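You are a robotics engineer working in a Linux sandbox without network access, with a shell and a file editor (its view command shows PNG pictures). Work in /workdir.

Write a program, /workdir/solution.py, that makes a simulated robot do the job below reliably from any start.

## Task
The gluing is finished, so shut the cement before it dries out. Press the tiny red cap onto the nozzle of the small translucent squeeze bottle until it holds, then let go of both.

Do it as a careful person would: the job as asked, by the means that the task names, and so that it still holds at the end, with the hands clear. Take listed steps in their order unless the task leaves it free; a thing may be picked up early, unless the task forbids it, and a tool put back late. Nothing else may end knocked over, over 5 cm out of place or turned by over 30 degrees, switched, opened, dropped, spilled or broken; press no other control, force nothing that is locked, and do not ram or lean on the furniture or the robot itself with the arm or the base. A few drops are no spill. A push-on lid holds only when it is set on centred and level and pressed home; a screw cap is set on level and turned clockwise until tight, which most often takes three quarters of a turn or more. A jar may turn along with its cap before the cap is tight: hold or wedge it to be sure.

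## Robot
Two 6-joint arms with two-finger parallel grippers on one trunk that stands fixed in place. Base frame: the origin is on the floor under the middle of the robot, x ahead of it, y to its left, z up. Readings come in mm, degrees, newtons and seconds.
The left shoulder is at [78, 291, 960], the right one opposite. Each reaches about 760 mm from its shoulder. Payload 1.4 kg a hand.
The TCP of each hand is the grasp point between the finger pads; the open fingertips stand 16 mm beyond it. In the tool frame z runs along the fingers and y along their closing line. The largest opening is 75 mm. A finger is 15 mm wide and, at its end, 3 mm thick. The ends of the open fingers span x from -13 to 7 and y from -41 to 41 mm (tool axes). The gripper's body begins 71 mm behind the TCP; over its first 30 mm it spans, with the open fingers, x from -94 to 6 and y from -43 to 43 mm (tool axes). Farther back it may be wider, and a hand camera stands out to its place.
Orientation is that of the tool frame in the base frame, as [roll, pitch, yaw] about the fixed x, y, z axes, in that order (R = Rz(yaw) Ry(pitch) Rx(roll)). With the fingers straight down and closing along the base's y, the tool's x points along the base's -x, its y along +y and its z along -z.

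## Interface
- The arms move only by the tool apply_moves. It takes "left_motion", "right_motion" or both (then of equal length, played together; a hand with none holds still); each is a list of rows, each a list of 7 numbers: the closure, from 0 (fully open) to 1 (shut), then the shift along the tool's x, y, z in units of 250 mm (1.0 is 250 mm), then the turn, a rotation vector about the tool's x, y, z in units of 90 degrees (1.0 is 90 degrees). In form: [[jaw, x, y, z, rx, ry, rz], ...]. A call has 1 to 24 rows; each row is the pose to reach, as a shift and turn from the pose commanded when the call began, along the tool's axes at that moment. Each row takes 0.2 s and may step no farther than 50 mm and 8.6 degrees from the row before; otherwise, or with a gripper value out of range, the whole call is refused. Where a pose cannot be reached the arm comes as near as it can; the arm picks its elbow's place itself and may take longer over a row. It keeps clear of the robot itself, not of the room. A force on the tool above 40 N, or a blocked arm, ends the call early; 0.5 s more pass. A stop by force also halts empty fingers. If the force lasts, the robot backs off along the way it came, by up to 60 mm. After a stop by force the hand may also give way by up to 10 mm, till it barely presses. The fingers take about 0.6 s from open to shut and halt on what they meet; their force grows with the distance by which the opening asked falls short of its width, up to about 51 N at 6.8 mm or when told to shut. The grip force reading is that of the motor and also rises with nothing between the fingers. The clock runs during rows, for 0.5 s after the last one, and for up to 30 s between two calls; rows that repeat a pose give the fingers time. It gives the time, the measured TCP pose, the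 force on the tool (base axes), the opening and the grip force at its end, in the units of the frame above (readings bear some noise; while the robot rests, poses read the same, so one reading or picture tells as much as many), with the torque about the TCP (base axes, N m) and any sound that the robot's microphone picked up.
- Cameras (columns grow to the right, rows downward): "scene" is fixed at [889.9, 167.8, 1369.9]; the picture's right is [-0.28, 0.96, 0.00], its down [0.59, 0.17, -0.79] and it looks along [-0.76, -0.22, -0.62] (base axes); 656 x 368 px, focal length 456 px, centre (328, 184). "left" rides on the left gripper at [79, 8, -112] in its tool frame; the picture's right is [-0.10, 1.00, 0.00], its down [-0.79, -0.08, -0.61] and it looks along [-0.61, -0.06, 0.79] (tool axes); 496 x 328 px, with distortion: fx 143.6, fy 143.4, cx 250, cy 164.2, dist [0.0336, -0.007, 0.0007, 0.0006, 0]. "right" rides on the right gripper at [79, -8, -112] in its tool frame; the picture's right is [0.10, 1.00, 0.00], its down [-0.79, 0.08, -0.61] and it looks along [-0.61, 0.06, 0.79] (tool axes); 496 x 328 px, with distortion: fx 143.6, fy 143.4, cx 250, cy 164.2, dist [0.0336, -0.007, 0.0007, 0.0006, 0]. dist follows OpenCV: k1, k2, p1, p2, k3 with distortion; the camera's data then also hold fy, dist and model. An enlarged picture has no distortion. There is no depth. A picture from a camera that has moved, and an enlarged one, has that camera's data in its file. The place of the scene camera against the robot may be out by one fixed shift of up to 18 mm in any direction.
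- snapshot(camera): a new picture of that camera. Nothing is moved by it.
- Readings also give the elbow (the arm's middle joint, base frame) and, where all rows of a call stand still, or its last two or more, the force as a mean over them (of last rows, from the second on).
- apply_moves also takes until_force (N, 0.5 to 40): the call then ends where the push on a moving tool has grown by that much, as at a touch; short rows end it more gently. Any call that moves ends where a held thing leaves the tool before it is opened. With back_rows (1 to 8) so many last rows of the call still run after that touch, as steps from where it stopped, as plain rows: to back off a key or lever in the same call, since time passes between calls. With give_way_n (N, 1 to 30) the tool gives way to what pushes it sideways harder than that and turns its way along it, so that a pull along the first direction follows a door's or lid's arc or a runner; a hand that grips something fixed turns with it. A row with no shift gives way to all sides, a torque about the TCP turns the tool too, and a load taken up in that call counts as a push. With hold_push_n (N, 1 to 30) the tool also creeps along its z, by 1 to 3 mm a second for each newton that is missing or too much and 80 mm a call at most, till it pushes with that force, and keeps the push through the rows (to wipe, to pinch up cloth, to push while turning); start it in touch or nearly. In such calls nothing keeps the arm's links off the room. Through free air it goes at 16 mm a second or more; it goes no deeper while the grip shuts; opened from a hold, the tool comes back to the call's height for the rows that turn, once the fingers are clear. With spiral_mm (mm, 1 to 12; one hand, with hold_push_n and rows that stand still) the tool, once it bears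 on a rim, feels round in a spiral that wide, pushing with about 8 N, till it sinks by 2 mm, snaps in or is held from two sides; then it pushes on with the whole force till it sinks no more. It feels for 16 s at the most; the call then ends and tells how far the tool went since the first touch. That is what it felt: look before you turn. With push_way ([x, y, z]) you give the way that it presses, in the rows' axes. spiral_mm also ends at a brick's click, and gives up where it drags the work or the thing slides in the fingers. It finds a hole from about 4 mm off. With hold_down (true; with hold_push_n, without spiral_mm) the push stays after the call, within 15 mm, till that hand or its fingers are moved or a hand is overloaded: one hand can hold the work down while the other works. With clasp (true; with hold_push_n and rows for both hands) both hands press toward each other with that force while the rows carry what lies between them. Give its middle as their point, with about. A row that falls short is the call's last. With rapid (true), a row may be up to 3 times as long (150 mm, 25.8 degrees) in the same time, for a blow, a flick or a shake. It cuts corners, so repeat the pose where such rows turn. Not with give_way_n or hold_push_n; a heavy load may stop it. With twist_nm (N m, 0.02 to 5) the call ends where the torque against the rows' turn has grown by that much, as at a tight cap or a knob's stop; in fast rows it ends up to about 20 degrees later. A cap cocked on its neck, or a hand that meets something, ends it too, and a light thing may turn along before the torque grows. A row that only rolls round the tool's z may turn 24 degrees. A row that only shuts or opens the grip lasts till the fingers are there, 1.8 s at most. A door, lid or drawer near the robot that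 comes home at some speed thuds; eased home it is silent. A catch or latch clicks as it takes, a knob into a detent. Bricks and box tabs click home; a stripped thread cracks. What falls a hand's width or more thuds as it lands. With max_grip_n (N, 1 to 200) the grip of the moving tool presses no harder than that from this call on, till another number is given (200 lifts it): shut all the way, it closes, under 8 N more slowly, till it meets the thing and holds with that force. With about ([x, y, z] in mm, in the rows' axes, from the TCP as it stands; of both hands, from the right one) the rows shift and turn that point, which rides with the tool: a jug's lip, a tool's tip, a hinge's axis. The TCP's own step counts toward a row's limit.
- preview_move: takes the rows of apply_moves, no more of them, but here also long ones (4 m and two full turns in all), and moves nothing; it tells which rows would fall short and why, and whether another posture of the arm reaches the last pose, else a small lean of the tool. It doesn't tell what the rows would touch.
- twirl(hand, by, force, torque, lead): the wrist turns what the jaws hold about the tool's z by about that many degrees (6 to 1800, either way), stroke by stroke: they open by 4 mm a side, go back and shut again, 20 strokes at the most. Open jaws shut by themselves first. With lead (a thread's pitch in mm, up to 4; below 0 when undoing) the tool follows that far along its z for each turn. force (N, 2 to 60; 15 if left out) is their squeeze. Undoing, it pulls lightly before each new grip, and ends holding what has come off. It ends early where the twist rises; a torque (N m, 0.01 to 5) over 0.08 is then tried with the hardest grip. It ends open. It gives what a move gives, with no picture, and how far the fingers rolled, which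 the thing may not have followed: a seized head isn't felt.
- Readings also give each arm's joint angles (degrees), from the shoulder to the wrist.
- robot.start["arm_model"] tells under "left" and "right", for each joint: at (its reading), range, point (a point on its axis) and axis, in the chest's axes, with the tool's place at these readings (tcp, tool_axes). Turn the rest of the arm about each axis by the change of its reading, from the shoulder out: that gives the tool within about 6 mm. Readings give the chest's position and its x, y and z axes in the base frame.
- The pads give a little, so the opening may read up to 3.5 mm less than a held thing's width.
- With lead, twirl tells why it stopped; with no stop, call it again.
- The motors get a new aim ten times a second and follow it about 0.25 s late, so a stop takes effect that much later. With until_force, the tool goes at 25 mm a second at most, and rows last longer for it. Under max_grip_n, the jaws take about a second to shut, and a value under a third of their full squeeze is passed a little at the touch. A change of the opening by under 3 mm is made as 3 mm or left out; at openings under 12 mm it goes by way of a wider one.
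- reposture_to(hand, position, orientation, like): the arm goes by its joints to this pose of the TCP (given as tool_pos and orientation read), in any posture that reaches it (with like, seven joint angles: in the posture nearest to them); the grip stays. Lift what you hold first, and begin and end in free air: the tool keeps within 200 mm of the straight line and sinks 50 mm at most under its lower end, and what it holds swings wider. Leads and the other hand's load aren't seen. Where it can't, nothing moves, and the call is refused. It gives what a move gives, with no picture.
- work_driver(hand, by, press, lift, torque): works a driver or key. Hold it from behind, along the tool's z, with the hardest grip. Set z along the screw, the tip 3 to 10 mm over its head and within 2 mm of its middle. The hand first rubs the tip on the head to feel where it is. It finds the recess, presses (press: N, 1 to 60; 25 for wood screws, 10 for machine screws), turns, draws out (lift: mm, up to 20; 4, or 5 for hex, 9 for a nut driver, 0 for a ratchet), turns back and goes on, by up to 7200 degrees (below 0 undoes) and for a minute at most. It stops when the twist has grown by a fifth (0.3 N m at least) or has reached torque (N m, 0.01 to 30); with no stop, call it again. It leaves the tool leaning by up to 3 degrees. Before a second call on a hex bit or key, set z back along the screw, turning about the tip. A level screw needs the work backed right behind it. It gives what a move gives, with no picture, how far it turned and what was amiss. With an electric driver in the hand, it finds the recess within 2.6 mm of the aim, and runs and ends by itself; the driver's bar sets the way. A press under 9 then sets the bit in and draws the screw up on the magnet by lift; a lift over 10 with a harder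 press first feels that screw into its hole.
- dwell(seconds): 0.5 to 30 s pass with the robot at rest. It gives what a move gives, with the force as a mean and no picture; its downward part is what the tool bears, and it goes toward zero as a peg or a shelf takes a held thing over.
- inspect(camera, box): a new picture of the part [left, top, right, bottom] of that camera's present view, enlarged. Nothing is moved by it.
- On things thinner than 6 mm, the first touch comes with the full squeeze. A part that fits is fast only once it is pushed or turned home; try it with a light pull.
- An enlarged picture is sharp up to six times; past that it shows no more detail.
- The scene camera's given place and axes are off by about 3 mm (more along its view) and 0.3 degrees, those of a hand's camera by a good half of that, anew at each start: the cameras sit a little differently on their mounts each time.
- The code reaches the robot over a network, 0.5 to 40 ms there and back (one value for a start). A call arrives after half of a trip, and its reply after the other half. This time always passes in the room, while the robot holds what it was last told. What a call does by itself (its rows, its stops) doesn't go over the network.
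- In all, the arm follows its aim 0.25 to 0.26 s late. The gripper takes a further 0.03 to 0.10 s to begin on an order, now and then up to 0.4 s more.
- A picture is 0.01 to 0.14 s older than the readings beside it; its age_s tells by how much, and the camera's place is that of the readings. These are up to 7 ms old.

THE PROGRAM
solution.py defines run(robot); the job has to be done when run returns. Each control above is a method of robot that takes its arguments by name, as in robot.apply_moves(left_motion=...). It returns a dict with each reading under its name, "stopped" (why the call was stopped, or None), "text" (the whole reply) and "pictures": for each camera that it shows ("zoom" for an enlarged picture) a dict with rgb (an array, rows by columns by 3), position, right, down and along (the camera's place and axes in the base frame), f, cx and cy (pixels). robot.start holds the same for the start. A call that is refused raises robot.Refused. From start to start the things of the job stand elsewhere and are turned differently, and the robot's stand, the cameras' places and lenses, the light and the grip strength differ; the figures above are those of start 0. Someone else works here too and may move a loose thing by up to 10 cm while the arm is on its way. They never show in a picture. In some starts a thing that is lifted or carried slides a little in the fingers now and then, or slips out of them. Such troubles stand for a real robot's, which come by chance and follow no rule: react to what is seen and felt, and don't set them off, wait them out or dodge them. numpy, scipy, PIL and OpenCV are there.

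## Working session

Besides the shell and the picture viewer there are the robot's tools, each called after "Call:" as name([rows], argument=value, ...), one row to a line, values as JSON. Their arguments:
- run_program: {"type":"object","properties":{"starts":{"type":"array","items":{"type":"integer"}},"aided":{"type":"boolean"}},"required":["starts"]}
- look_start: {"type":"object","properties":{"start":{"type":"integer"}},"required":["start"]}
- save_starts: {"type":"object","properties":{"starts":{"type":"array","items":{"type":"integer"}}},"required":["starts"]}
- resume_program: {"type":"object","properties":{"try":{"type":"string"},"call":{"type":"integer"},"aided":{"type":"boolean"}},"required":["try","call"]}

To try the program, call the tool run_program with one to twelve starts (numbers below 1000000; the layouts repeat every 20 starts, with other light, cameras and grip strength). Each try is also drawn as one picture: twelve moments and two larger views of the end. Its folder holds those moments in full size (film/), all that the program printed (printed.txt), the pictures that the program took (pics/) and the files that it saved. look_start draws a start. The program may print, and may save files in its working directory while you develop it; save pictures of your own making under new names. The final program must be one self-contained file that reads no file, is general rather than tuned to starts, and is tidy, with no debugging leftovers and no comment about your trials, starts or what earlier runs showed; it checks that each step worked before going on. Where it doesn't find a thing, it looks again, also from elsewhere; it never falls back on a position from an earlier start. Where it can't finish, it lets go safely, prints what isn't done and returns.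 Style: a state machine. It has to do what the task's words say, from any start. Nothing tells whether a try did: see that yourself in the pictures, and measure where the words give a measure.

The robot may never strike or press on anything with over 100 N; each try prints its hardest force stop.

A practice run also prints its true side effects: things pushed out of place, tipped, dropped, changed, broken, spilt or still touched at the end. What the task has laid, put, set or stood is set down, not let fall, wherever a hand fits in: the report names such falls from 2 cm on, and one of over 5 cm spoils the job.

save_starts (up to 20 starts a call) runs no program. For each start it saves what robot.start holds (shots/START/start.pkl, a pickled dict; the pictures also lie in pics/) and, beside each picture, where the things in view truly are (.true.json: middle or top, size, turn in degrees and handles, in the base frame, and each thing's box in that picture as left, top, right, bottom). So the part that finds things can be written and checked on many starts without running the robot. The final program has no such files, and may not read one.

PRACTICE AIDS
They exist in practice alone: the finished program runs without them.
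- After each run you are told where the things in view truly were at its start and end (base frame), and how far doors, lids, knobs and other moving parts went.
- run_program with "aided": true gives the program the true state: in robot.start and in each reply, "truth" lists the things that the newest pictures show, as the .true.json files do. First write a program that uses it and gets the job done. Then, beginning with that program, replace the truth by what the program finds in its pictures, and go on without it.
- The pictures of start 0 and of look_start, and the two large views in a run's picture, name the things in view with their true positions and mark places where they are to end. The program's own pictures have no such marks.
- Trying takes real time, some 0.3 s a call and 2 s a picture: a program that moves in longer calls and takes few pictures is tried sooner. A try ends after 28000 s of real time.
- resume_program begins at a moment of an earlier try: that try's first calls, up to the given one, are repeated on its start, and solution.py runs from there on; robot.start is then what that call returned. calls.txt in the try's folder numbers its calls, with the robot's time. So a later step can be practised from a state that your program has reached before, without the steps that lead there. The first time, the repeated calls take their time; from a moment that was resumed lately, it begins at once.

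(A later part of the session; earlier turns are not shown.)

```bash
cd /workdir && cat dev/job.py
```

```text
def red_patches(view, place):
    """Middles of the red patches that have about the cap's size; place tells where a pixel's thing is."""
    red = (cv2.GaussianBlur(view.redness(), (0, 0), 0.7) > 0.45).astype(np.uint8)
    _, _, stats, centres = cv2.connectedComponentsWithStats(red)
    middles = [place(centre) for centre in centres[1:]]
    return [p for p, area in zip(middles, stats[1:, 4]) if 12 < area / view.scale(p) ** 2 < 260]


def lying(cap):
    return cap.axis[2] < 0.5


def lying_axis(heading):
    """The axis of a cap on its side whose mouth points that way."""
    return -unit(heading_vector(heading) + LYING_SLOPE * UP)


def fit_resting_cap(view, middle, axis):
    """The cap fitted from that pose. Its match is marked down as far as it couldn't rest the way it came out."""
    cap = fit_cap(view, Body(CAP, middle - axis * CAP[-1, 1] / 2, axis), range_sd=20, tilt_sd=0.07)
    cap.match -= max(abs(angle_between(cap.axis, UP) - angle_between(axis, UP)) - 9, 0) / 40
    return cap


def measure_cap(camera, guess, within):
    """The cap within so many mm of guess, standing or lying, from an enlarged picture; None if there is none."""
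    view = camera.zoom(guess.middle, 2 * within + 20)
    if view is None:
        return None
    middles = red_patches(view, lambda pixel: view.at_depth(pixel, guess.middle))
    for middle in sorted(middles, key=lambda p: np.linalg.norm(p - guess.middle))[:3]:
        cap = fit_resting_cap(view, middle, guess.axis)
        if cap.match < 0.85:
            others = [fit_resting_cap(view, middle, axis) for axis in (UP, *map(lying_axis, range(0, 360, 30)))]
            cap = max(cap, *others, key=lambda fit: fit.match)
        log("   cap", camera.name, bd(cap))  #D
        if cap.match > 0.65 and abs(view.depth(cap.middle) / view.depth(middle) - 1) < 0.2:
            return cap
    return None


def pinned_to_bore(view, bottle, **options):
    """The bottle fitted again with its tip on the nozzle's dark bore, if that shows."""
    bore, contrast = find_bore(view, bottle.top, bottle.axis, 1.8)
    log("      bore", contrast, (bore - view.project(bottle.top)) / view.scale(bottle.top))  #D
    return fit_bottle(view, bottle, (1, 0.7), pin=bore, **options) if contrast > 0.12 else bottle


def measure_bottle(camera, guess, within):
    """The bottle within so many mm of guess, from an enlarged picture; None if there is none."""
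    view = camera.zoom(guess.middle + 4 * UP, 2 * within + 90)
    if view is None:
        return None
    spot = spot_outline(view, guess, within, (-0.07, 0, 0.07))
    bottle = fit_bottle(view, spot, range_sd=15)
    log("   bottle", camera.name, spot.match, bd(bottle))  #D
    if spot.match < 0.45 or bottle.match < 0.55 or angle_between(bottle.axis, UP) > 12:
        return None
    return pinned_to_bore(view, bottle)


def track_bottle(view, bottle, bare):
    """The bottle in a close view of its head, where it may have shifted a little, and how well it shows."""
    spot = spot_outline(view, bottle, 8)
    bottle = fit_bottle(view, spot, (1.2, 0.8, 0.5), tilt_sd=0.001, range_sd=0.05)
    log("   track", spot.match, bd(bottle))  #D
    return pinned_to_bore(view, bottle, tilt_sd=0.001, range_sd=0.05) if bare else bottle, spot.match


def seated(bottle):
    """The cap as it sits on that bottle."""
    return Body(CAP, bottle.top - SEAT_DEPTH * bottle.axis, bottle.axis)


def on_table(body, eye=None):
    """The body at rest on the table: straight below where it was seen, or along the sight from eye."""
    z, axis = (TABLE_Z + LYING_HEIGHT, lying_axis(heading_of(-body.axis))) if lying(body) else (TABLE_Z, UP)
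    foot = body.foot if eye is None else eye + (body.foot - eye) * (z - eye[2]) / (body.foot[2] - eye[2])
    return Body(body.profile, [foot[0], foot[1], z], axis, body.match)


def room_from_bottle(bottle, centres, radii):
    """The least distance between some balls and the bottle."""
    off = centres - bottle.foot
    r, z = np.hypot(off[:, 0], off[:, 1]), off[:, 2]
    return min((np.hypot(np.maximum(r - radius, 0), np.maximum(z - height, 0)) - radii).min()
               for radius, height in ((21, 54), (10, 70), (4, BOTTLE_HEIGHT)))


def grasp_point(cap, R):
    """The TCP's place for taking a standing cap just above its flare, or a lying one with its mouth left free."""
    if not lying(cap):
        return cap.foot + 3.8 * cap.axis - unit(R[:, 2] * [1, 1, 0]) - R @ CORNER
    lower, upper = sorted((R @ CORNER, R @ FAR_CORNER), key=lambda corner: corner[2])
    return cap.foot + (6.5 - 1.5 * np.sign((upper - lower) @ cap.axis)) * cap.axis - 2.9 * UP - lower


def overhead(arm, p):
    """The place at travelling height from which the tool comes down to p."""
    return p + (TRAVEL_Z - p[2]) * (UP - 0.3 * heading_vector(arm.bearing(p)))


def strain(q):
    """A cost for joint angles that stretch the arm out."""
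    return max(48 - q[2], 0) / 4


def flare(points, heights):
    """Picks the part of the cap's outline that stands out of the fingers."""
    return heights < 7


class Job:
    """The states of the job. Each does one step, checks it and returns the next state, or raises a Setback."""

    def __init__(self, robot):
        self.scene = Camera(robot, "scene")
        self.senses = Senses(robot.start)
        self.arms = [Arm(robot, self.senses, side) for side in ("right", "left")]
        self.worker, self.watcher = self.arms
        self.cap = self.bottle = None       # where they rest
        self.heading = self.lean = None     # how the worker takes the cap
        self.held = None                    # the cap in the worker's tool axes
        self.seen = self.watched = None     # the bottle as the worker's and the watcher's camera place it
        self.hover = None                   # the worker's joint angles over the nozzle, while the cap is down on it
        self.patience = 0                   # how many more setbacks the present hold is worth
        self.calibrated, self.grasps_tried, self.watches = set(), [], 0

    # Finding the things.

    def park(self, arm):
        q = arm.need(arm.points[0] + [200, 0, 80], hand_axes(0, 0), arm.home)
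        if abs(q - arm.aim).max() > 1:
            arm.rise(TRAVEL_Z)
            arm.move(q)

    def travel(self, arm, p, R):
        """Goes up and over to a high pose, by way of the parking place if the hand would dip near the bottle."""
        arm.rise(TRAVEL_Z)
        q = arm.reaches(p, R)
        q = arm.need(p, R) if q is None else q
        if self.bottle and min(room_from_bottle(self.bottle, *arm.balls(at)) for at in np.linspace(arm.aim, q, 12)) < 15:
            log("VIA PARK")  #D
            self.park(arm)
        arm.move(q)

    def overlook(self, arm, point):
        """Turns the hand's camera on a point of the table from some way off."""
        heading = arm.bearing(point)
        distance = np.clip(np.linalg.norm((point - arm.points[0])[:2]) - 170, 230, 480)
        p = arm.points[0] * [1, 1, 0] + distance * heading_vector(heading) + (TRAVEL_Z + 20) * UP
        self.travel(arm, p, hand_axes(heading, 20))

    def lookouts(self):
        """Cameras to search with, each brought into place when its turn comes."""
        for arm in self.arms:
            self.park(arm)
        yield self.scene
        for arm, side in zip(self.arms, (-1, 1)):
            for ahead, aside in ((80, 50), (-80, -50), (150, -100), (0, 180)):
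                self.overlook(arm, WORK_AREA + [ahead, side * aside, 0])
                yield arm.camera
            self.park(arm)

    def find_bottle(self, camera):
        view = camera.look()
        for foot, _ in spot_bottles(view, WORK_AREA, 350, 4)[:3]:
            bottle = measure_bottle(camera, Body(BOTTLE, foot), 25)
            if bottle:
                return on_table(bottle, view.position if camera is self.scene else None)
        return None

    def find_cap(self, camera):
        view = camera.look()
        middles = red_patches(view, lambda pixel: view.at_height(pixel, TABLE_Z + 6))
        middles = [p for p in middles if abs(p - WORK_AREA).max() < 350]
        for middle in sorted(middles, key=lambda p: np.linalg.norm(p - WORK_AREA))[:5]:
            cap = measure_cap(camera, Body(CAP, middle - 6 * UP), 15)
            if cap:
                return on_table(cap, view.position if camera is self.scene else None)
        return None

    def survey(self):
        for camera in self.lookouts():
            self.bottle = self.bottle or self.find_bottle(camera)
            self.cap = self.cap or self.find_cap(camera)
            log("survey", bd(self.cap), bd(self.bottle))  #D
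            if self.cap and self.bottle:
                return self.carry if self.held else self.plan
        print("The", "cap" if self.bottle else "bottle", "can't be found.")
        return self.give_up

    def check_bottle(self):
        """Makes sure that nobody has moved the bottle."""
        bottle = self.find_bottle(self.scene)
        if bottle and np.linalg.norm(bottle.foot - self.bottle.foot) > 25:
            raise Setback("the bottle has been moved")

    # Picking up the cap.

    def room_at(self, arm, p, R):
        """How clear of the bottle the hand keeps on its way down to that pose; None if it is out of reach."""
        top = overhead(arm, p)
        way = np.vstack([p, np.linspace(p + 40 * UP, top, 4)])
        room = min(room_from_bottle(self.bottle, at + HAND[:, :3] @ R.T, HAND[:, 3]) for at in way)
        if room > -3 and all(arm.reaches(at, R) is not None for at in (p + 30 * UP, p, top)):
            return room
        return None

    def grasps(self, arm):
        """Headings and leans with which that hand might take the cap, and what each costs."""
        if lying(self.cap):
            # Only the two outermost leans leave the hand enough turn to stand the cap up.
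            for reverse, best in ((0, 46), (180, -30)):
                for lean in (-30, -16, 0, 20, 34, 46):
                    yield heading_of(-self.cap.axis) + reverse, lean, 0 if lean == best else 20 + abs(lean - 25) / 10
            return
        for lean in (22, 28, 34, 38, 42, 46, 49, 52):
            over_nozzle = arm.reaches(self.bottle.top + 35 * UP, hand_axes(arm.bearing(self.bottle.foot), lean))
            for swing in range(-70, 71, 10) if over_nozzle is not None else ():
                yield arm.bearing(self.cap.foot) + swing, lean, abs(lean - 35) / 5 + abs(swing) / 12 + strain(over_nozzle)

    def plan(self):
        """Chooses an arm and a grasp that clear the bottle, see the cap, and reach it and the nozzle with ease."""
        options, on_nozzle = [], self.cap.foot[2] > self.bottle.middle[2]
        for index, arm in enumerate(self.arms):
            for heading, lean, cost in self.grasps(arm):
                R = hand_axes(heading, lean)
                p = grasp_point(self.cap, R)
                room = self.room_at(arm, p, R)
                sight = np.linspace(p + R @ arm.camera.position, self.cap.middle, 30)
                clear = np.inf if on_nozzle else 2.5 * room_from_bottle(self.bottle, sight, 3)
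                if room is not None and clear > -3:
                    cost += 2 * index + strain(arm.reaches(p + 30 * UP, R)) + max(22 - min(room, clear), 0) ** 2 / 30
                    options.append((cost + 8 * self.grasps_tried.count((index, lean)), index, heading, lean))
        if not options or len(self.grasps_tried) > MOST_SETBACKS:
            print("No grasp is left that would bring the cap to the nozzle.")
            return self.give_up
        log("plan", np.array(min(options)))  #D
        _, index, self.heading, self.lean = min(options)
        self.grasps_tried.append((index, self.lean))
        self.worker, self.watcher = self.arms[index], self.arms[1 - index]
        return self.approach

    def calibrate(self, arm):
        """Finds where the hand's camera truly sits, from where the open fingertips show in it."""
        p, R = arm.pose()
        offset = spot_fingers(arm.camera.zoom(p + R @ CORNER, 75), p, R)
        log("fingers", offset)  #D
        if offset is not None:
            arm.camera.position = arm.camera.position - offset
            self.calibrated.add(arm.side)

    def sight_cap(self, guess, within):
        """The cap as the worker's camera places it, provided that it is still as the plan had it."""
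        planned, cap = self.cap, measure_cap(self.worker.camera, guess, within)
        if cap is None:
            self.cap = None
            raise Setback("the cap isn't where it was")
        if angle_between(cap.axis, planned.axis) > 22 or np.linalg.norm((cap.foot - planned.foot)[:2]) > 40:
            self.cap = on_table(cap)
            raise Setback("the cap rests otherwise than it seemed")
        return cap

    def approach(self):
        arm = self.worker
        self.watcher.gap, arm.gap = 0, OPENING
        self.park(self.watcher)
        self.overlook(arm, self.cap.foot)
        if arm.side not in self.calibrated:
            self.calibrate(arm)
        arm.gap = 22
        R = hand_axes(self.heading, self.lean)
        self.travel(arm, overhead(arm, grasp_point(self.cap, R)), R)
        self.cap = self.cap.moved(self.sight_cap(self.cap, 35).middle - self.cap.middle)
        self.check_bottle()
        return self.grasp

    def grasp(self):
        arm, R = self.worker, hand_axes(self.heading, self.lean)
        arm.glide(grasp_point(self.cap, R) + 40 * UP, R)
        cap = self.sight_cap(self.cap, 20)
        R = turn_between(R[:, 1], unit(R[:, 1] - cap.axis * (cap.axis @ R[:, 1]))) @ R
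        for attempt in range(9):
            arm.settle(grasp_point(cap, R) + (0 if attempt else 14) * UP, R)
            cap = self.sight_cap(cap, 12)
            p, R_now = arm.pose()
            error = (grasp_point(cap, R_now) - p) @ np.c_[heading_vector(self.heading), R_now[:, 1], UP]
            log("grasp", error, arm.sags[-1])  #D
            if (abs(error) < np.array([1.8, 1.3, 0.9]) * (1 + 0.1 * attempt)).all():
                break
        else:
            raise Setback("the fingers don't come to rest round the cap")
        self.cap, self.held = None, cap.moved(-R_now.T @ p, R_now.T)
        self.patience = 0 if lying(cap) else 3
        arm.grip(0, GRIP_FORCE)
        arm.rise(p[2] + 25)
        if lying(cap):
            return self.put_down
        self.check_hold()
        return self.carry

    def holding(self):
        return self.held is not None and self.worker.reading("finger_gap") > 4

    def held_cap(self):
        return self.held.moved(*self.worker.pose())

    def check_hold(self, view=None):
        """Measures how the cap sits in the fingers now, since it may have slid."""
        if not self.holding():
            raise Setback("the cap isn't in the fingers")
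        p, R = self.worker.pose()
        view = view or self.worker.camera.zoom(self.held_cap().middle, 45)
        cap = fit_cap(view, spot_cap(view, self.held_cap(), 7, flare), (6, 4, 3, 2, 2), shaded=True, tilt_sd=0.07, range_sd=0.3)
        held = cap.moved(-R.T @ p, R.T)
        log("hold", held.foot, held.foot - self.held.foot, angle_between(held.axis, self.held.axis), bd(cap))  #D
        if cap.match < 0.4:
            self.patience -= 1
            raise Setback("it is unclear how the cap sits in the fingers")
        self.held = held

    # Bringing it over the nozzle.

    def capping_pose(self, bottle, height, most_tilt):
        """The hand's pose that holds the cap so high over the nozzle, tilted no more than the reach needs."""
        mouth = bottle.top + height * bottle.axis
        R = hand_axes(self.worker.bearing(self.bottle.foot), self.lean)
        R = turn_between(R @ self.held.axis, bottle.axis) @ R
        for tilt in range(most_tilt + 1):
            leaning = turn(-R[:, 1] * np.radians(tilt)) @ R
            if self.worker.reaches(mouth - leaning @ self.held.foot, leaning) is not None:
                log("pose tilt", tilt, "lean", np.degrees(np.arccos(-leaning[2, 2])))  #D
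                return mouth - leaning @ self.held.foot, leaning
        self.patience = 0
        raise Setback("the cap sits too crooked in the fingers to reach the nozzle")

    def sight_bottle(self, guess, within):
        self.seen = measure_bottle(self.worker.camera, guess, within)
        if self.seen is None:
            self.bottle = None
            raise Setback("the bottle isn't where it was")

    def carry(self):
        arm = self.worker
        self.park(self.watcher)
        p, R = self.capping_pose(self.bottle, 25, 12)
        self.travel(arm, p + (TRAVEL_Z + 10 - p[2]) * (UP - 0.5 * heading_vector(arm.bearing(p))), R)
        self.check_hold()
        self.sight_bottle(self.bottle, 45)
        arm.glide(*self.capping_pose(self.seen, 26, 12))
        self.sight_bottle(self.seen, 15)
        self.bottle = on_table(self.seen)
        return self.watch

    def viewpoints(self):
        """Joint angles from which the other hand's camera sees the nozzle from the side, the best first."""
        arm, sign = self.watcher, 1 if self.watcher.side == "left" else -1
        centres, radii = self.worker.balls(self.worker.aim)
        for elevation, stereo in ((23, 85), (23, 100), (23, 70), (17, 85), (30, 85), (17, 100), (17, 70), (23, 56),
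                                  (30, 105), (30, 65), (17, 56)):
            azimuth = self.worker.bearing(self.bottle.foot) + 180 - sign * stereo
            eye = self.bottle.top + 215 * unit(heading_vector(azimuth) + np.tan(np.radians(elevation)) * UP)
            for askew, lean in ((38, 32), (38, 45), (28, 58), (50, 32), (-38, 32), (-38, 45)):
                R = hand_axes(azimuth + 180 + sign * askew, lean)
                q = arm.reaches(eye - R @ arm.camera.position, R)
                if q is None:
                    continue
                way = [arm.balls(step) for step in np.linspace(arm.aim, q, 16)]
                apart = min((np.linalg.norm(c[:, None] - centres, axis=-1) - r[:, None] - radii).min() for c, r in way)
                room = min(room_from_bottle(self.bottle, *balls) for balls in way)
                log("viewpoint", elevation, stereo, askew, lean, apart, room, q)  #D
                if apart > 25 and room > 30:
                    log("VIEW", elevation, stereo, askew, lean, apart, room)  #D
                    yield q
                    break

    def watch(self):
        """Brings the other hand's camera to where the nozzle shows against a ground that isn't red."""
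        self.watches += 1
        for q in itertools.islice(self.viewpoints(), (self.watches - 1) % 3, None):
            self.watcher.move(q)
            self.watched = measure_bottle(self.watcher.camera, self.bottle, 40)
            if self.watched:
                view = self.watcher.camera.last
                across = unit(np.cross(UP, self.watched.top - view.position))
                around = [self.watched.top + x * across + z * UP for x in range(-9, 10, 2) for z in range(-6, 15, 2)]
                if np.mean(sample(view.redness(), view.project(around)) > 0.45) < 0.03:
                    return self.align
            else:
                self.sight_bottle(self.seen, 15)
        raise Setback("the other hand gets no clear view of the nozzle")

    def offset(self):
        """From the nozzle's tip to the cap's mouth, as the two hands' cameras see it together."""
        views = [arm.camera.zoom(bottle.top - 3 * UP, 62)
                 for arm, bottle in ((self.worker, self.seen), (self.watcher, self.watched))]
        bottles, shown = zip(*(track_bottle(view, bottle, self.hover is None) if view else (None, 0)
                               for view, bottle in zip(views, (self.seen, self.watched))))
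        if min(shown) < 0.28 or max(shown) < 0.48:
            raise Setback("the nozzle is lost from sight")
        self.seen, self.watched = bottles
        self.check_hold(views[0])
        guess = self.held_cap().moved(-self.seen.top).moved(self.watched.top, turn_between(self.seen.axis, self.watched.axis))
        spot = spot_cap(views[1], guess, 13, flare)
        from_side = fit_cap(views[1], spot, (2, 2), tilt_sd=0.03, range_sd=0.1, keep=flare)
        log("   side", spot.match, bd(from_side))  #D
        if from_side.match < 0.3:
            raise Setback("the cap doesn't show from the side")
        rows, values = [], []
        for view, bottle, cap in zip(views, bottles, (self.held_cap(), from_side)):
            level = turn_between(bottle.axis, UP)
            sight = level @ unit(cap.foot - view.position)
            across = unit(np.cross(UP, sight))
            rows += [across, 0.3 * np.cross(sight, across)]
            values += list(rows[-2:] @ level @ (view.at_depth(view.project(cap.foot), bottle.top) - bottle.top))
        offset = np.linalg.lstsq(np.array(rows), np.array(values), rcond=None)[0]
        log("   offset", offset, "misfit", (np.array(rows) @ offset - values) / [1, .3, 1, .3])  #D
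        return offset

    def levers(self):
        """How the cap's mouth moves (mm) for a degree of each joint."""
        p, R, points, axes = self.worker.chain(self.worker.angles())
        return np.radians(np.cross(axes, p + R @ self.held.foot - points))

    def align(self):
        """Brings the cap, upright, to where the shoulder joint alone will lower it onto the nozzle."""
        arm = self.worker
        p, R = self.capping_pose(self.seen, 13, 3)
        arm.settle(p, R)
        self.sight_bottle(self.seen, 15)
        for attempt in range(14):
            offset = self.offset()
            slope = self.levers()[1] / self.levers()[1, 2] - UP
            inward = -0.5 * heading_vector(arm.bearing(p))
            error = (offset - inward - (offset[2] + 1) * slope)[:2]
            tilt = angle_between(self.held_cap().axis, self.seen.axis)
            log("align", offset, error, tilt, arm.sags[-1])  #D
            self.height = offset[2]
            if np.linalg.norm(error) < 0.8 + 0.06 * attempt and 2 < self.height < 8.5 and tilt < 3 + 0.25 * attempt:
                return self.insert
            mouth = self.held_cap().foot - offset + inward + (HOVER + 1) * slope + HOVER * UP
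            if tilt > 2:
                R = self.capping_pose(self.seen, HOVER, 3)[1]
            arm.settle(mouth - R @ self.held.foot, R)
        raise Setback("the cap doesn't come to rest over the nozzle")

    # Pressing it on.

    def swing_shoulder(self, start, degrees):
        """Turns the shoulder joint alone, to so many degrees below the angles start."""
        goal = start + degrees * np.eye(6)[1]
        self.worker.play([*np.linspace(self.worker.aim, goal, 13)[1:], goal, goal])

    def insert(self):
        arm = self.worker
        self.hover = arm.aim
        lag = arm.angles()[1] - arm.aim[1]
        self.swing_shoulder(self.hover, 1.2 + lag + (self.height + SEAT_DEPTH) / -self.levers()[1, 2])
        offset = self.offset()
        log("insert", offset)  #D
        if not self.senses.snap and (offset[2] > -2.5 or np.linalg.norm(offset[:2]) > 2):
            raise Setback("the cap didn't slide onto the nozzle")
        return self.press

    def press(self):
        """Presses and relaxes, harder each time, till the cap snaps. Each joint gives what a straight push takes."""
        arm, rest = self.worker, self.worker.aim
        per_newton = np.degrees(np.degrees(self.levers()) @ -UP / 1000 / STIFFNESS)
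        start = arm.pose()[0]  #D
        for force in (7, 10, 13, 17, 22):
            arm.play([rest + per_newton * force * share for share in eased(10) + [1] + eased(10)[::-1] + [0]])
            log("press", force, arm.pose()[0] - start)  #D
            if self.senses.snap:
                return self.release
        raise Setback("the cap didn't snap on")

    def withdraw(self):
        """Takes the cap off the nozzle again. If the bottle comes along, the cap holds after all."""
        arm, down, hover, self.hover = self.worker, self.worker.aim, self.hover, None
        self.swing_shoulder(hover, -2.0)
        bottle = measure_bottle(self.watcher.camera, self.watched, 25)
        if bottle is None:
            raise Setback("the bottle isn't where it was")
        if bottle.top[2] > self.watched.top[2] + 5:
            self.senses.snap = True
            self.swing_shoulder(down, 0)
            return self.release
        self.watched = bottle
        return self.align

    def release(self):
        arm = self.worker
        arm.grip(40)
        hover, self.held, self.hover = self.hover, None, None
        if hover is not None:
            arm.move(hover)
        arm.rise(TABLE_Z + BOTTLE_HEIGHT + 50)
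        return self.verify

    def cap_on_nozzle(self):
        """Whether either hand's camera shows the cap down on the nozzle."""
        for arm, guess in ((self.watcher, self.watched), (self.worker, self.seen)):
            bottle = guess and measure_bottle(arm.camera, guess, 20)
            cap = bottle and measure_cap(arm.camera, seated(bottle), 10)
            if cap and not lying(cap):
                view, home = arm.camera.last, seated(bottle).foot
                log("verify", np.linalg.norm(view.at_depth(view.project(cap.foot), home) - home))  #D
                if np.linalg.norm(view.at_depth(view.project(cap.foot), home) - home) < 3.5:
                    return True
        return False

    def verify(self):
        """The job is done if the cap has snapped home and has stayed there with the fingers open."""
        on_nozzle, snap = self.cap_on_nozzle(), self.senses.snap
        self.seen = self.watched = None
        self.senses.snap = False
        if not on_nozzle:
            raise Setback("the cap doesn't show on the nozzle")
        if not snap:
            self.cap = seated(self.bottle)
            raise Setback("the cap sits loose on the nozzle")
        print("The cap is on the bottle.")
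        return self.retire

    def retire(self):
        self.worker.grip(40)
        self.park(self.watcher)
        self.park(self.worker)
        return None

    # Getting over a setback.

    def recover(self):
        """Goes on from wherever things are now."""
        if self.senses.snap or (self.seen and self.bottle and not self.holding()):
            return self.release
        if not self.holding():
            self.worker.grip(max(self.worker.gap, 22))
            self.bottle = self.held = self.hover = self.seen = self.watched = None
            return self.survey
        if self.hover is not None:
            return self.withdraw
        if self.bottle is None:
            return self.survey
        self.patience -= 1
        return self.carry if self.patience > 0 else self.put_down

    def landings(self):
        """Hand poses that set the held cap on the table, with their costs.

        It lands mouth down if the hand can turn that far; else it is laid so that a better grasp can follow."""
        upright = np.degrees(np.arctan2(-self.held.axis[0], -self.held.axis[2]))
        lean = np.clip(upright, -32, 48)
        stands = abs(lean - upright) < 28
        for ahead, aside, swing in itertools.product((0, -50, -100), (0, -50, -100), range(-120, 121, 15)):
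            spot = WORK_AREA + [ahead, aside, 0 if stands else LYING_HEIGHT]
            R = hand_axes(self.worker.bearing(spot) + swing, lean if stands else self.lean)
            crowding = max(130 - np.linalg.norm(spot - self.bottle.foot), 0) ** 2 / 600
            cost = abs(swing) / 30 if stands else abs(heading_of(R @ -self.held.axis)) / 10
            yield cost + crowding, spot - R @ self.held.foot, R

    def put_down(self):
        """Sets the cap on the table, to take it afresh."""
        arm = self.worker
        if not self.holding():
            raise Setback("the cap isn't in the fingers")
        for _, p, R in sorted(self.landings(), key=lambda landing: landing[0]):
            if (self.room_at(arm, p, R) or 0) > 20 and arm.reaches(p - 14 * UP, R) is not None:
                break
        else:
            raise Setback("there is no room to set the cap down")
        log("landing", p, heading_of(-R[:, 0]), "tilt", angle_between(R @ self.held.axis, UP))  #D
        self.seen = self.watched = None
        self.park(self.watcher)
        self.travel(arm, overhead(arm, p), R)
        arm.glide(p + 25 * UP, R)
        arm.glide(p - 14 * UP, R, least_rows=16)
        arm.hold_still()
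        arm.grip(40)
        self.held = None
        return self.survey

    def give_up(self):
        if self.holding() and self.hover is None and self.bottle:
            self.put_down()
        print("Not done: the cap isn't pressed onto the bottle.")
        return self.retire


def run(robot):
    job = Job(robot)
    state, setbacks = job.survey, 0
    while state:
        log("STATE", state.__name__)  #D
        try:
            state = state()
        except (Setback, robot.Refused) as setback:
            log("SETBACK", setback)  #D
            print(f"Setback in {state.__name__}: {setback}.")
            setbacks += 1
            if setbacks > MOST_SETBACKS + 2:
                print("Not done: the cap isn't pressed onto the bottle, and the arms can't be brought clear.")
                return
            state = job.recover if setbacks <= MOST_SETBACKS else job.give_up
```

```bash
cd /workdir && cat dev/dbg2.py && cat dev/build.py
```

```text
import pickle, time
np.set_printoptions(precision=2, suppress=True, linewidth=200, legacy='1.25')
LOG=open('log.txt','w')
def log(*a): print(*[round(float(x),2) if isinstance(x,(float,np.floating)) else x for x in a],file=LOG,flush=True)
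def tr(r):
    return ' '.join(f"{t['name'][:3]}{t['centre']}t{t['tilt']}" for t in r.get('truth',[]) if 'cement' in t['name'] and 'dish' not in t['name'])
def st(a): return f"  > {a.side} t={a.senses.readings['time']} p={a.reading('tool_pos')} F={a.reading('contact_force')} gap={a.reading('finger_gap')} gf={a.reading('gripper_force')} {tr(a.senses.readings)}"
def snd(r):
    return [l for l in r['text'].split('\n') if not l.startswith(('left','right','chest','time','truth'))] or ''
def bd(b): return 'None' if b is None else f"{b.foot} tilt{np.degrees(np.arcsin(b.axis[:2]))} m={b.match:.2f}"
VIEWS=[]
def keepview(v):
    d=dict(v.__dict__); d.pop('rgb'); VIEWS.append(d); pickle.dump(VIEWS,open('views.pkl','wb')); log('    pic',len(VIEWS)-1); return v
import sys
final='final' in sys.argv
core=open('/workdir/dev/core.py').read(); job=open('/workdir/dev/job.py').read()
extra=''.join(open(f'/workdir/dev/{a}.py').read() for a in sys.argv[1:] if a!='final')
if final: s=''.join(l for l in (core.rstrip()+'\n\n\n'+job).splitlines(True) if not l.rstrip().endswith('#D'))
else: s=core+'\n'+open('/workdir/dev/dbg2.py').read()+'\n'+job+'\n'+extra
compile(s,'s','exec'); open('/workdir/solution.py','w').write(s); print(s.count('\n'),'lines')
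```

```bash
cd /workdir && python3 dev/build.py && cat dev/sum.sh dev/lg.sh && cat dev/stat.py && cat dev/fake.py && cat dev/t4.py
```

```text
1209 lines
#!/bin/bash
# one line a start: states, setbacks
for d in $(ls -d /workdir/runs/$(printf %03d $((10#${1:-$(/workdir/dev/last.sh)})))_start* | sort -t t -k4 -n); do
echo "$(basename $d): g$(grep -c '^grasp' $d/log.txt) a$(grep -c '^align' $d/log.txt) i$(grep -c '^insert' $d/log.txt) $(grep '^press' $d/log.txt | tail -1 | cut -d' ' -f2)N $(grep '^VIEW' $d/log.txt | cut -d' ' -f2-5 | tr ' \n' ', ') $(grep '^verify' $d/log.txt | cut -d' ' -f2| tr '\n' ' ') $(grep -o "thud[^']*" $d/log.txt | tr '\n' ' ') $(grep '^SETBACK' $d/log.txt | cut -c9- | tr '\n' ';')"; done
#!/bin/bash
# lg.sh RUN START [from-regex] [n]
f=$(ls -d /workdir/runs/$(printf %03d $((10#$1)))_start$2)/log.txt
sed -n "/${3:-STATE}/,\$p" $f | grep -v "pic [0-9]\|viewpoint" | sed 's/\.0\([],]\)/\1/g; s/  */ /g; s/\[ /[/g; s/ \]/]/g; s/, /,/g' | head -n ${4:-200} | cut -c1-190
import glob,re,sys,numpy as np
np.set_printoptions(precision=1,suppress=True)
num=lambda s:np.array(s.replace(',',' ').split(),float)
for f in sorted(sum([glob.glob(f'runs/{int(a):03d}_*/log.txt') for a in sys.argv[1:]],[]),key=lambda f:(f[:8],int(f.split('start')[1].split('/')[0]))):
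    T=open(f).read(); L=T.split('\n'); G=lambda p:[l for l in L if l.startswith(p)]
    H=np.array([num(l[6:].split(']')[0]) for l in G('hold')]); 
    if not len(H): print(f,'no hold'); continue
    slide=max([np.linalg.norm(h) for h in np.diff(H,axis=0)]+[0]); rot=max(float(re.search(r'\] ([\d.]+) \[',l).group(1)) for l in G('hold')[1:] or G('hold'))
    red=re.findall(r'red\[(.*?)\]t(\d+)',T); squ=re.findall(r'squ\[(.*?)\]t(\d+)',T)
    m=lambda p,k=None:min([float(l.split('m=')[1]) if k is None else float(l.split()[k]) for l in G(p)] or [9])
    print(f.split('/')[1].replace('start',''),'l',G('plan')[-1][6:].split()[3][:2],f"g{len(G('grasp'))} a{len(G('align'))} i{len(G('insert'))}",(G('press') or ['x -'])[-1].split()[1]+'N',f'slide {slide:.1f} {rot:.0f}',
      'hold',m('hold'),'side',m('   side'),'trk',m('   track',1),'ins',num(G('insert')[-1][8:-1]) if G('insert') else '', 'end',red[-1][0].split(',')[2] if red else '','t'+red[-1][1] if red else '','bt',max([int(t) for _,t in squ]+[0]),'v',*[l.split()[1] for l in G('verify')],*[l[8:30] for l in G('SETBACK')])
import pickle
class Fake:
    def __init__(s,n): s.start=pickle.load(open(f'shots/{n}/start.pkl','rb'))
exec(open('dev/t1.py').read().split("if __name__")[0]); exec(open('dev/job.py').read()); sys.path.insert(0,'dev'); from fake import Fake
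import re
def log(*a):
    if a[0]=='plan': print(s,job.bottle.foot[:2],job.cap.foot[:2],a[1])
for s in range(20):
    job=Job(Fake(s)); T=truth(s); job.bottle=Body(BOTTLE,[*T['squeeze'][:2],750])
    if 'red' in T: c=T['red'][:2]
    else:
        v=load(f'shots/{s}/pics/000_scene'); c=min(red_patches(v,lambda px:v.at_height(px,756)),key=lambda p:np.linalg.norm(p-WORK_AREA))[:2]
    job.cap=Body(CAP,[*c,750]); t=time.time(); job.plan()
print(time.time()-t)
```

Call:
run_program(starts=[120,121,128,129,132,139], aided=true)

```text
start 120: the program ran to its end; ended at 86 s after 59 calls; force stops 0; side effects: none; picture: runs/037_start120/film.png
truly, at the start (base frame, mm): squeeze bottle of plastic cement middle [337.0, 43.0, 791.0], turned 175.0 degrees; square yellow-rimmed tray middle [469.0, 346.0, 760.0], turned -42.0 degrees; red cap of the cement bottle middle [573.0, -49.0, 756.0], turned -45.0 degrees
truly, at the end (base frame, mm): squeeze bottle of plastic cement middle [337.0, 44.0, 791.0], turned 175.0 degrees; red cap of the cement bottle middle [337.0, 44.0, 834.0], turned -20.0 degrees; square yellow-rimmed tray middle [469.0, 346.0, 760.0], turned -42.0 degrees
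The cap is on the bottle.

start 121: the program ran to its end; ended at 84 s after 55 calls; force stops 0; side effects: none; picture: runs/037_start121/film.png
truly, at the start (base frame, mm): squeeze bottle of plastic cement middle [409.0, -22.0, 791.0], turned 127.0 degrees; square yellow-rimmed tray middle [469.0, 346.0, 760.0], turned -42.0 degrees; red cap of the cement bottle middle [573.0, -49.0, 756.0], turned -45.0 degrees
truly, at the end (base frame, mm): squeeze bottle of plastic cement middle [410.0, -22.0, 791.0], turned 127.0 degrees; square yellow-rimmed tray middle [469.0, 346.0, 760.0], turned -42.0 degrees; red cap of the cement bottle middle [410.0, -22.0, 834.0], turned -32.0 degrees
The cap is on the bottle.

start 128: the program ran to its end; ended at 268 s after 176 calls; force stops 0; side effects: none; picture: runs/037_start128/film.png
truly, at the start (base frame, mm): squeeze bottle of plastic cement middle [639.0, 30.0, 791.0], turned 175.0 degrees; square yellow-rimmed tray middle [539.0, 346.0, 760.0], turned -42.0 degrees; red cap of the cement bottle middle [643.0, -49.0, 756.0], turned -45.0 degrees
truly, at the end (base frame, mm): squeeze bottle of plastic cement middle [640.0, 30.0, 791.0], turned 174.0 degrees; square yellow-rimmed tray middle [539.0, 346.0, 760.0], turned -42.0 degrees
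Setback in press: the right arm stopped short.
Setback in verify: the cap sits loose on the nozzle.
Setback in grasp: a pose is out of the right arm's reach.
The cap is on the bottle.

start 129: the program ran to its end; ended at 186 s after 115 calls; force stops 0; side effects: glue cap tipped; picture: runs/037_start129/film.png
truly, at the start (base frame, mm): squeeze bottle of plastic cement middle [613.0, 101.0, 791.0], turned 117.0 degrees; square yellow-rimmed tray middle [504.0, 311.0, 760.0], turned -42.0 degrees; red cap of the cement bottle middle [608.0, -85.0, 756.0], turned -45.0 degrees
truly, at the end (base frame, mm): squeeze bottle of plastic cement middle [617.0, 101.0, 791.0], turned 117.0 degrees; square yellow-rimmed tray middle [504.0, 311.0, 760.0], turned -42.0 degrees; sponge middle [375.0, 658.0, 769.0]
Setback in press: the cap didn't snap on.
Setback in align: the cap doesn't show from the side.
Setback in carry: it is unclear how the cap sits in the fingers.
Setback in carry: the left arm stopped short.
No grasp is left that would bring the cap to the nozzle.
Not done: the cap isn't pressed onto the bottle.

start 132: the program ran to its end; ended at 81 s after 57 calls; force stops 0; side effects: none; picture: runs/037_start132/film.png
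truly, at the start (base frame, mm): squeeze bottle of plastic cement middle [466.0, 8.0, 791.0], turned 62.0 degrees; red cap of the cement bottle middle [573.0, -120.0, 756.0], turned -45.0 degrees; square yellow-rimmed tray middle [469.0, 275.0, 760.0], turned -42.0 degrees
truly, at the end (base frame, mm): squeeze bottle of plastic cement middle [466.0, 8.0, 791.0], turned 62.0 degrees; square yellow-rimmed tray middle [469.0, 275.0, 760.0], turned -42.0 degrees; red cap of the cement bottle middle [466.0, 8.0, 834.0], turned -29.0 degrees; sponge middle [339.0, 622.0, 769.0]; mobile phone middle [612.0, 429.0, 754.0], turned 23.0 degrees
The cap is on the bottle.

start 139: the program ran to its end; ended at 82 s after 58 calls; force stops 0; side effects: none; picture: runs/037_start139/film.png
truly, at the start (base frame, mm): squeeze bottle of plastic cement middle [435.0, -76.0, 791.0], turned -91.0 degrees; red cap of the cement bottle middle [573.0, -120.0, 756.0], turned -45.0 degrees; square yellow-rimmed tray middle [469.0, 275.0, 760.0], turned -42.0 degrees
truly, at the end (base frame, mm): squeeze bottle of plastic cement middle [435.0, -75.0, 791.0], turned -91.0 degrees; square yellow-rimmed tray middle [469.0, 275.0, 760.0], turned -42.0 degrees; red cap of the cement bottle middle [435.0, -75.0, 834.0], turned -38.0 degrees; sponge middle [339.0, 622.0, 769.0]; mobile phone middle [612.0, 429.0, 754.0], turned 23.0 degrees
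The cap is on the bottle.
```

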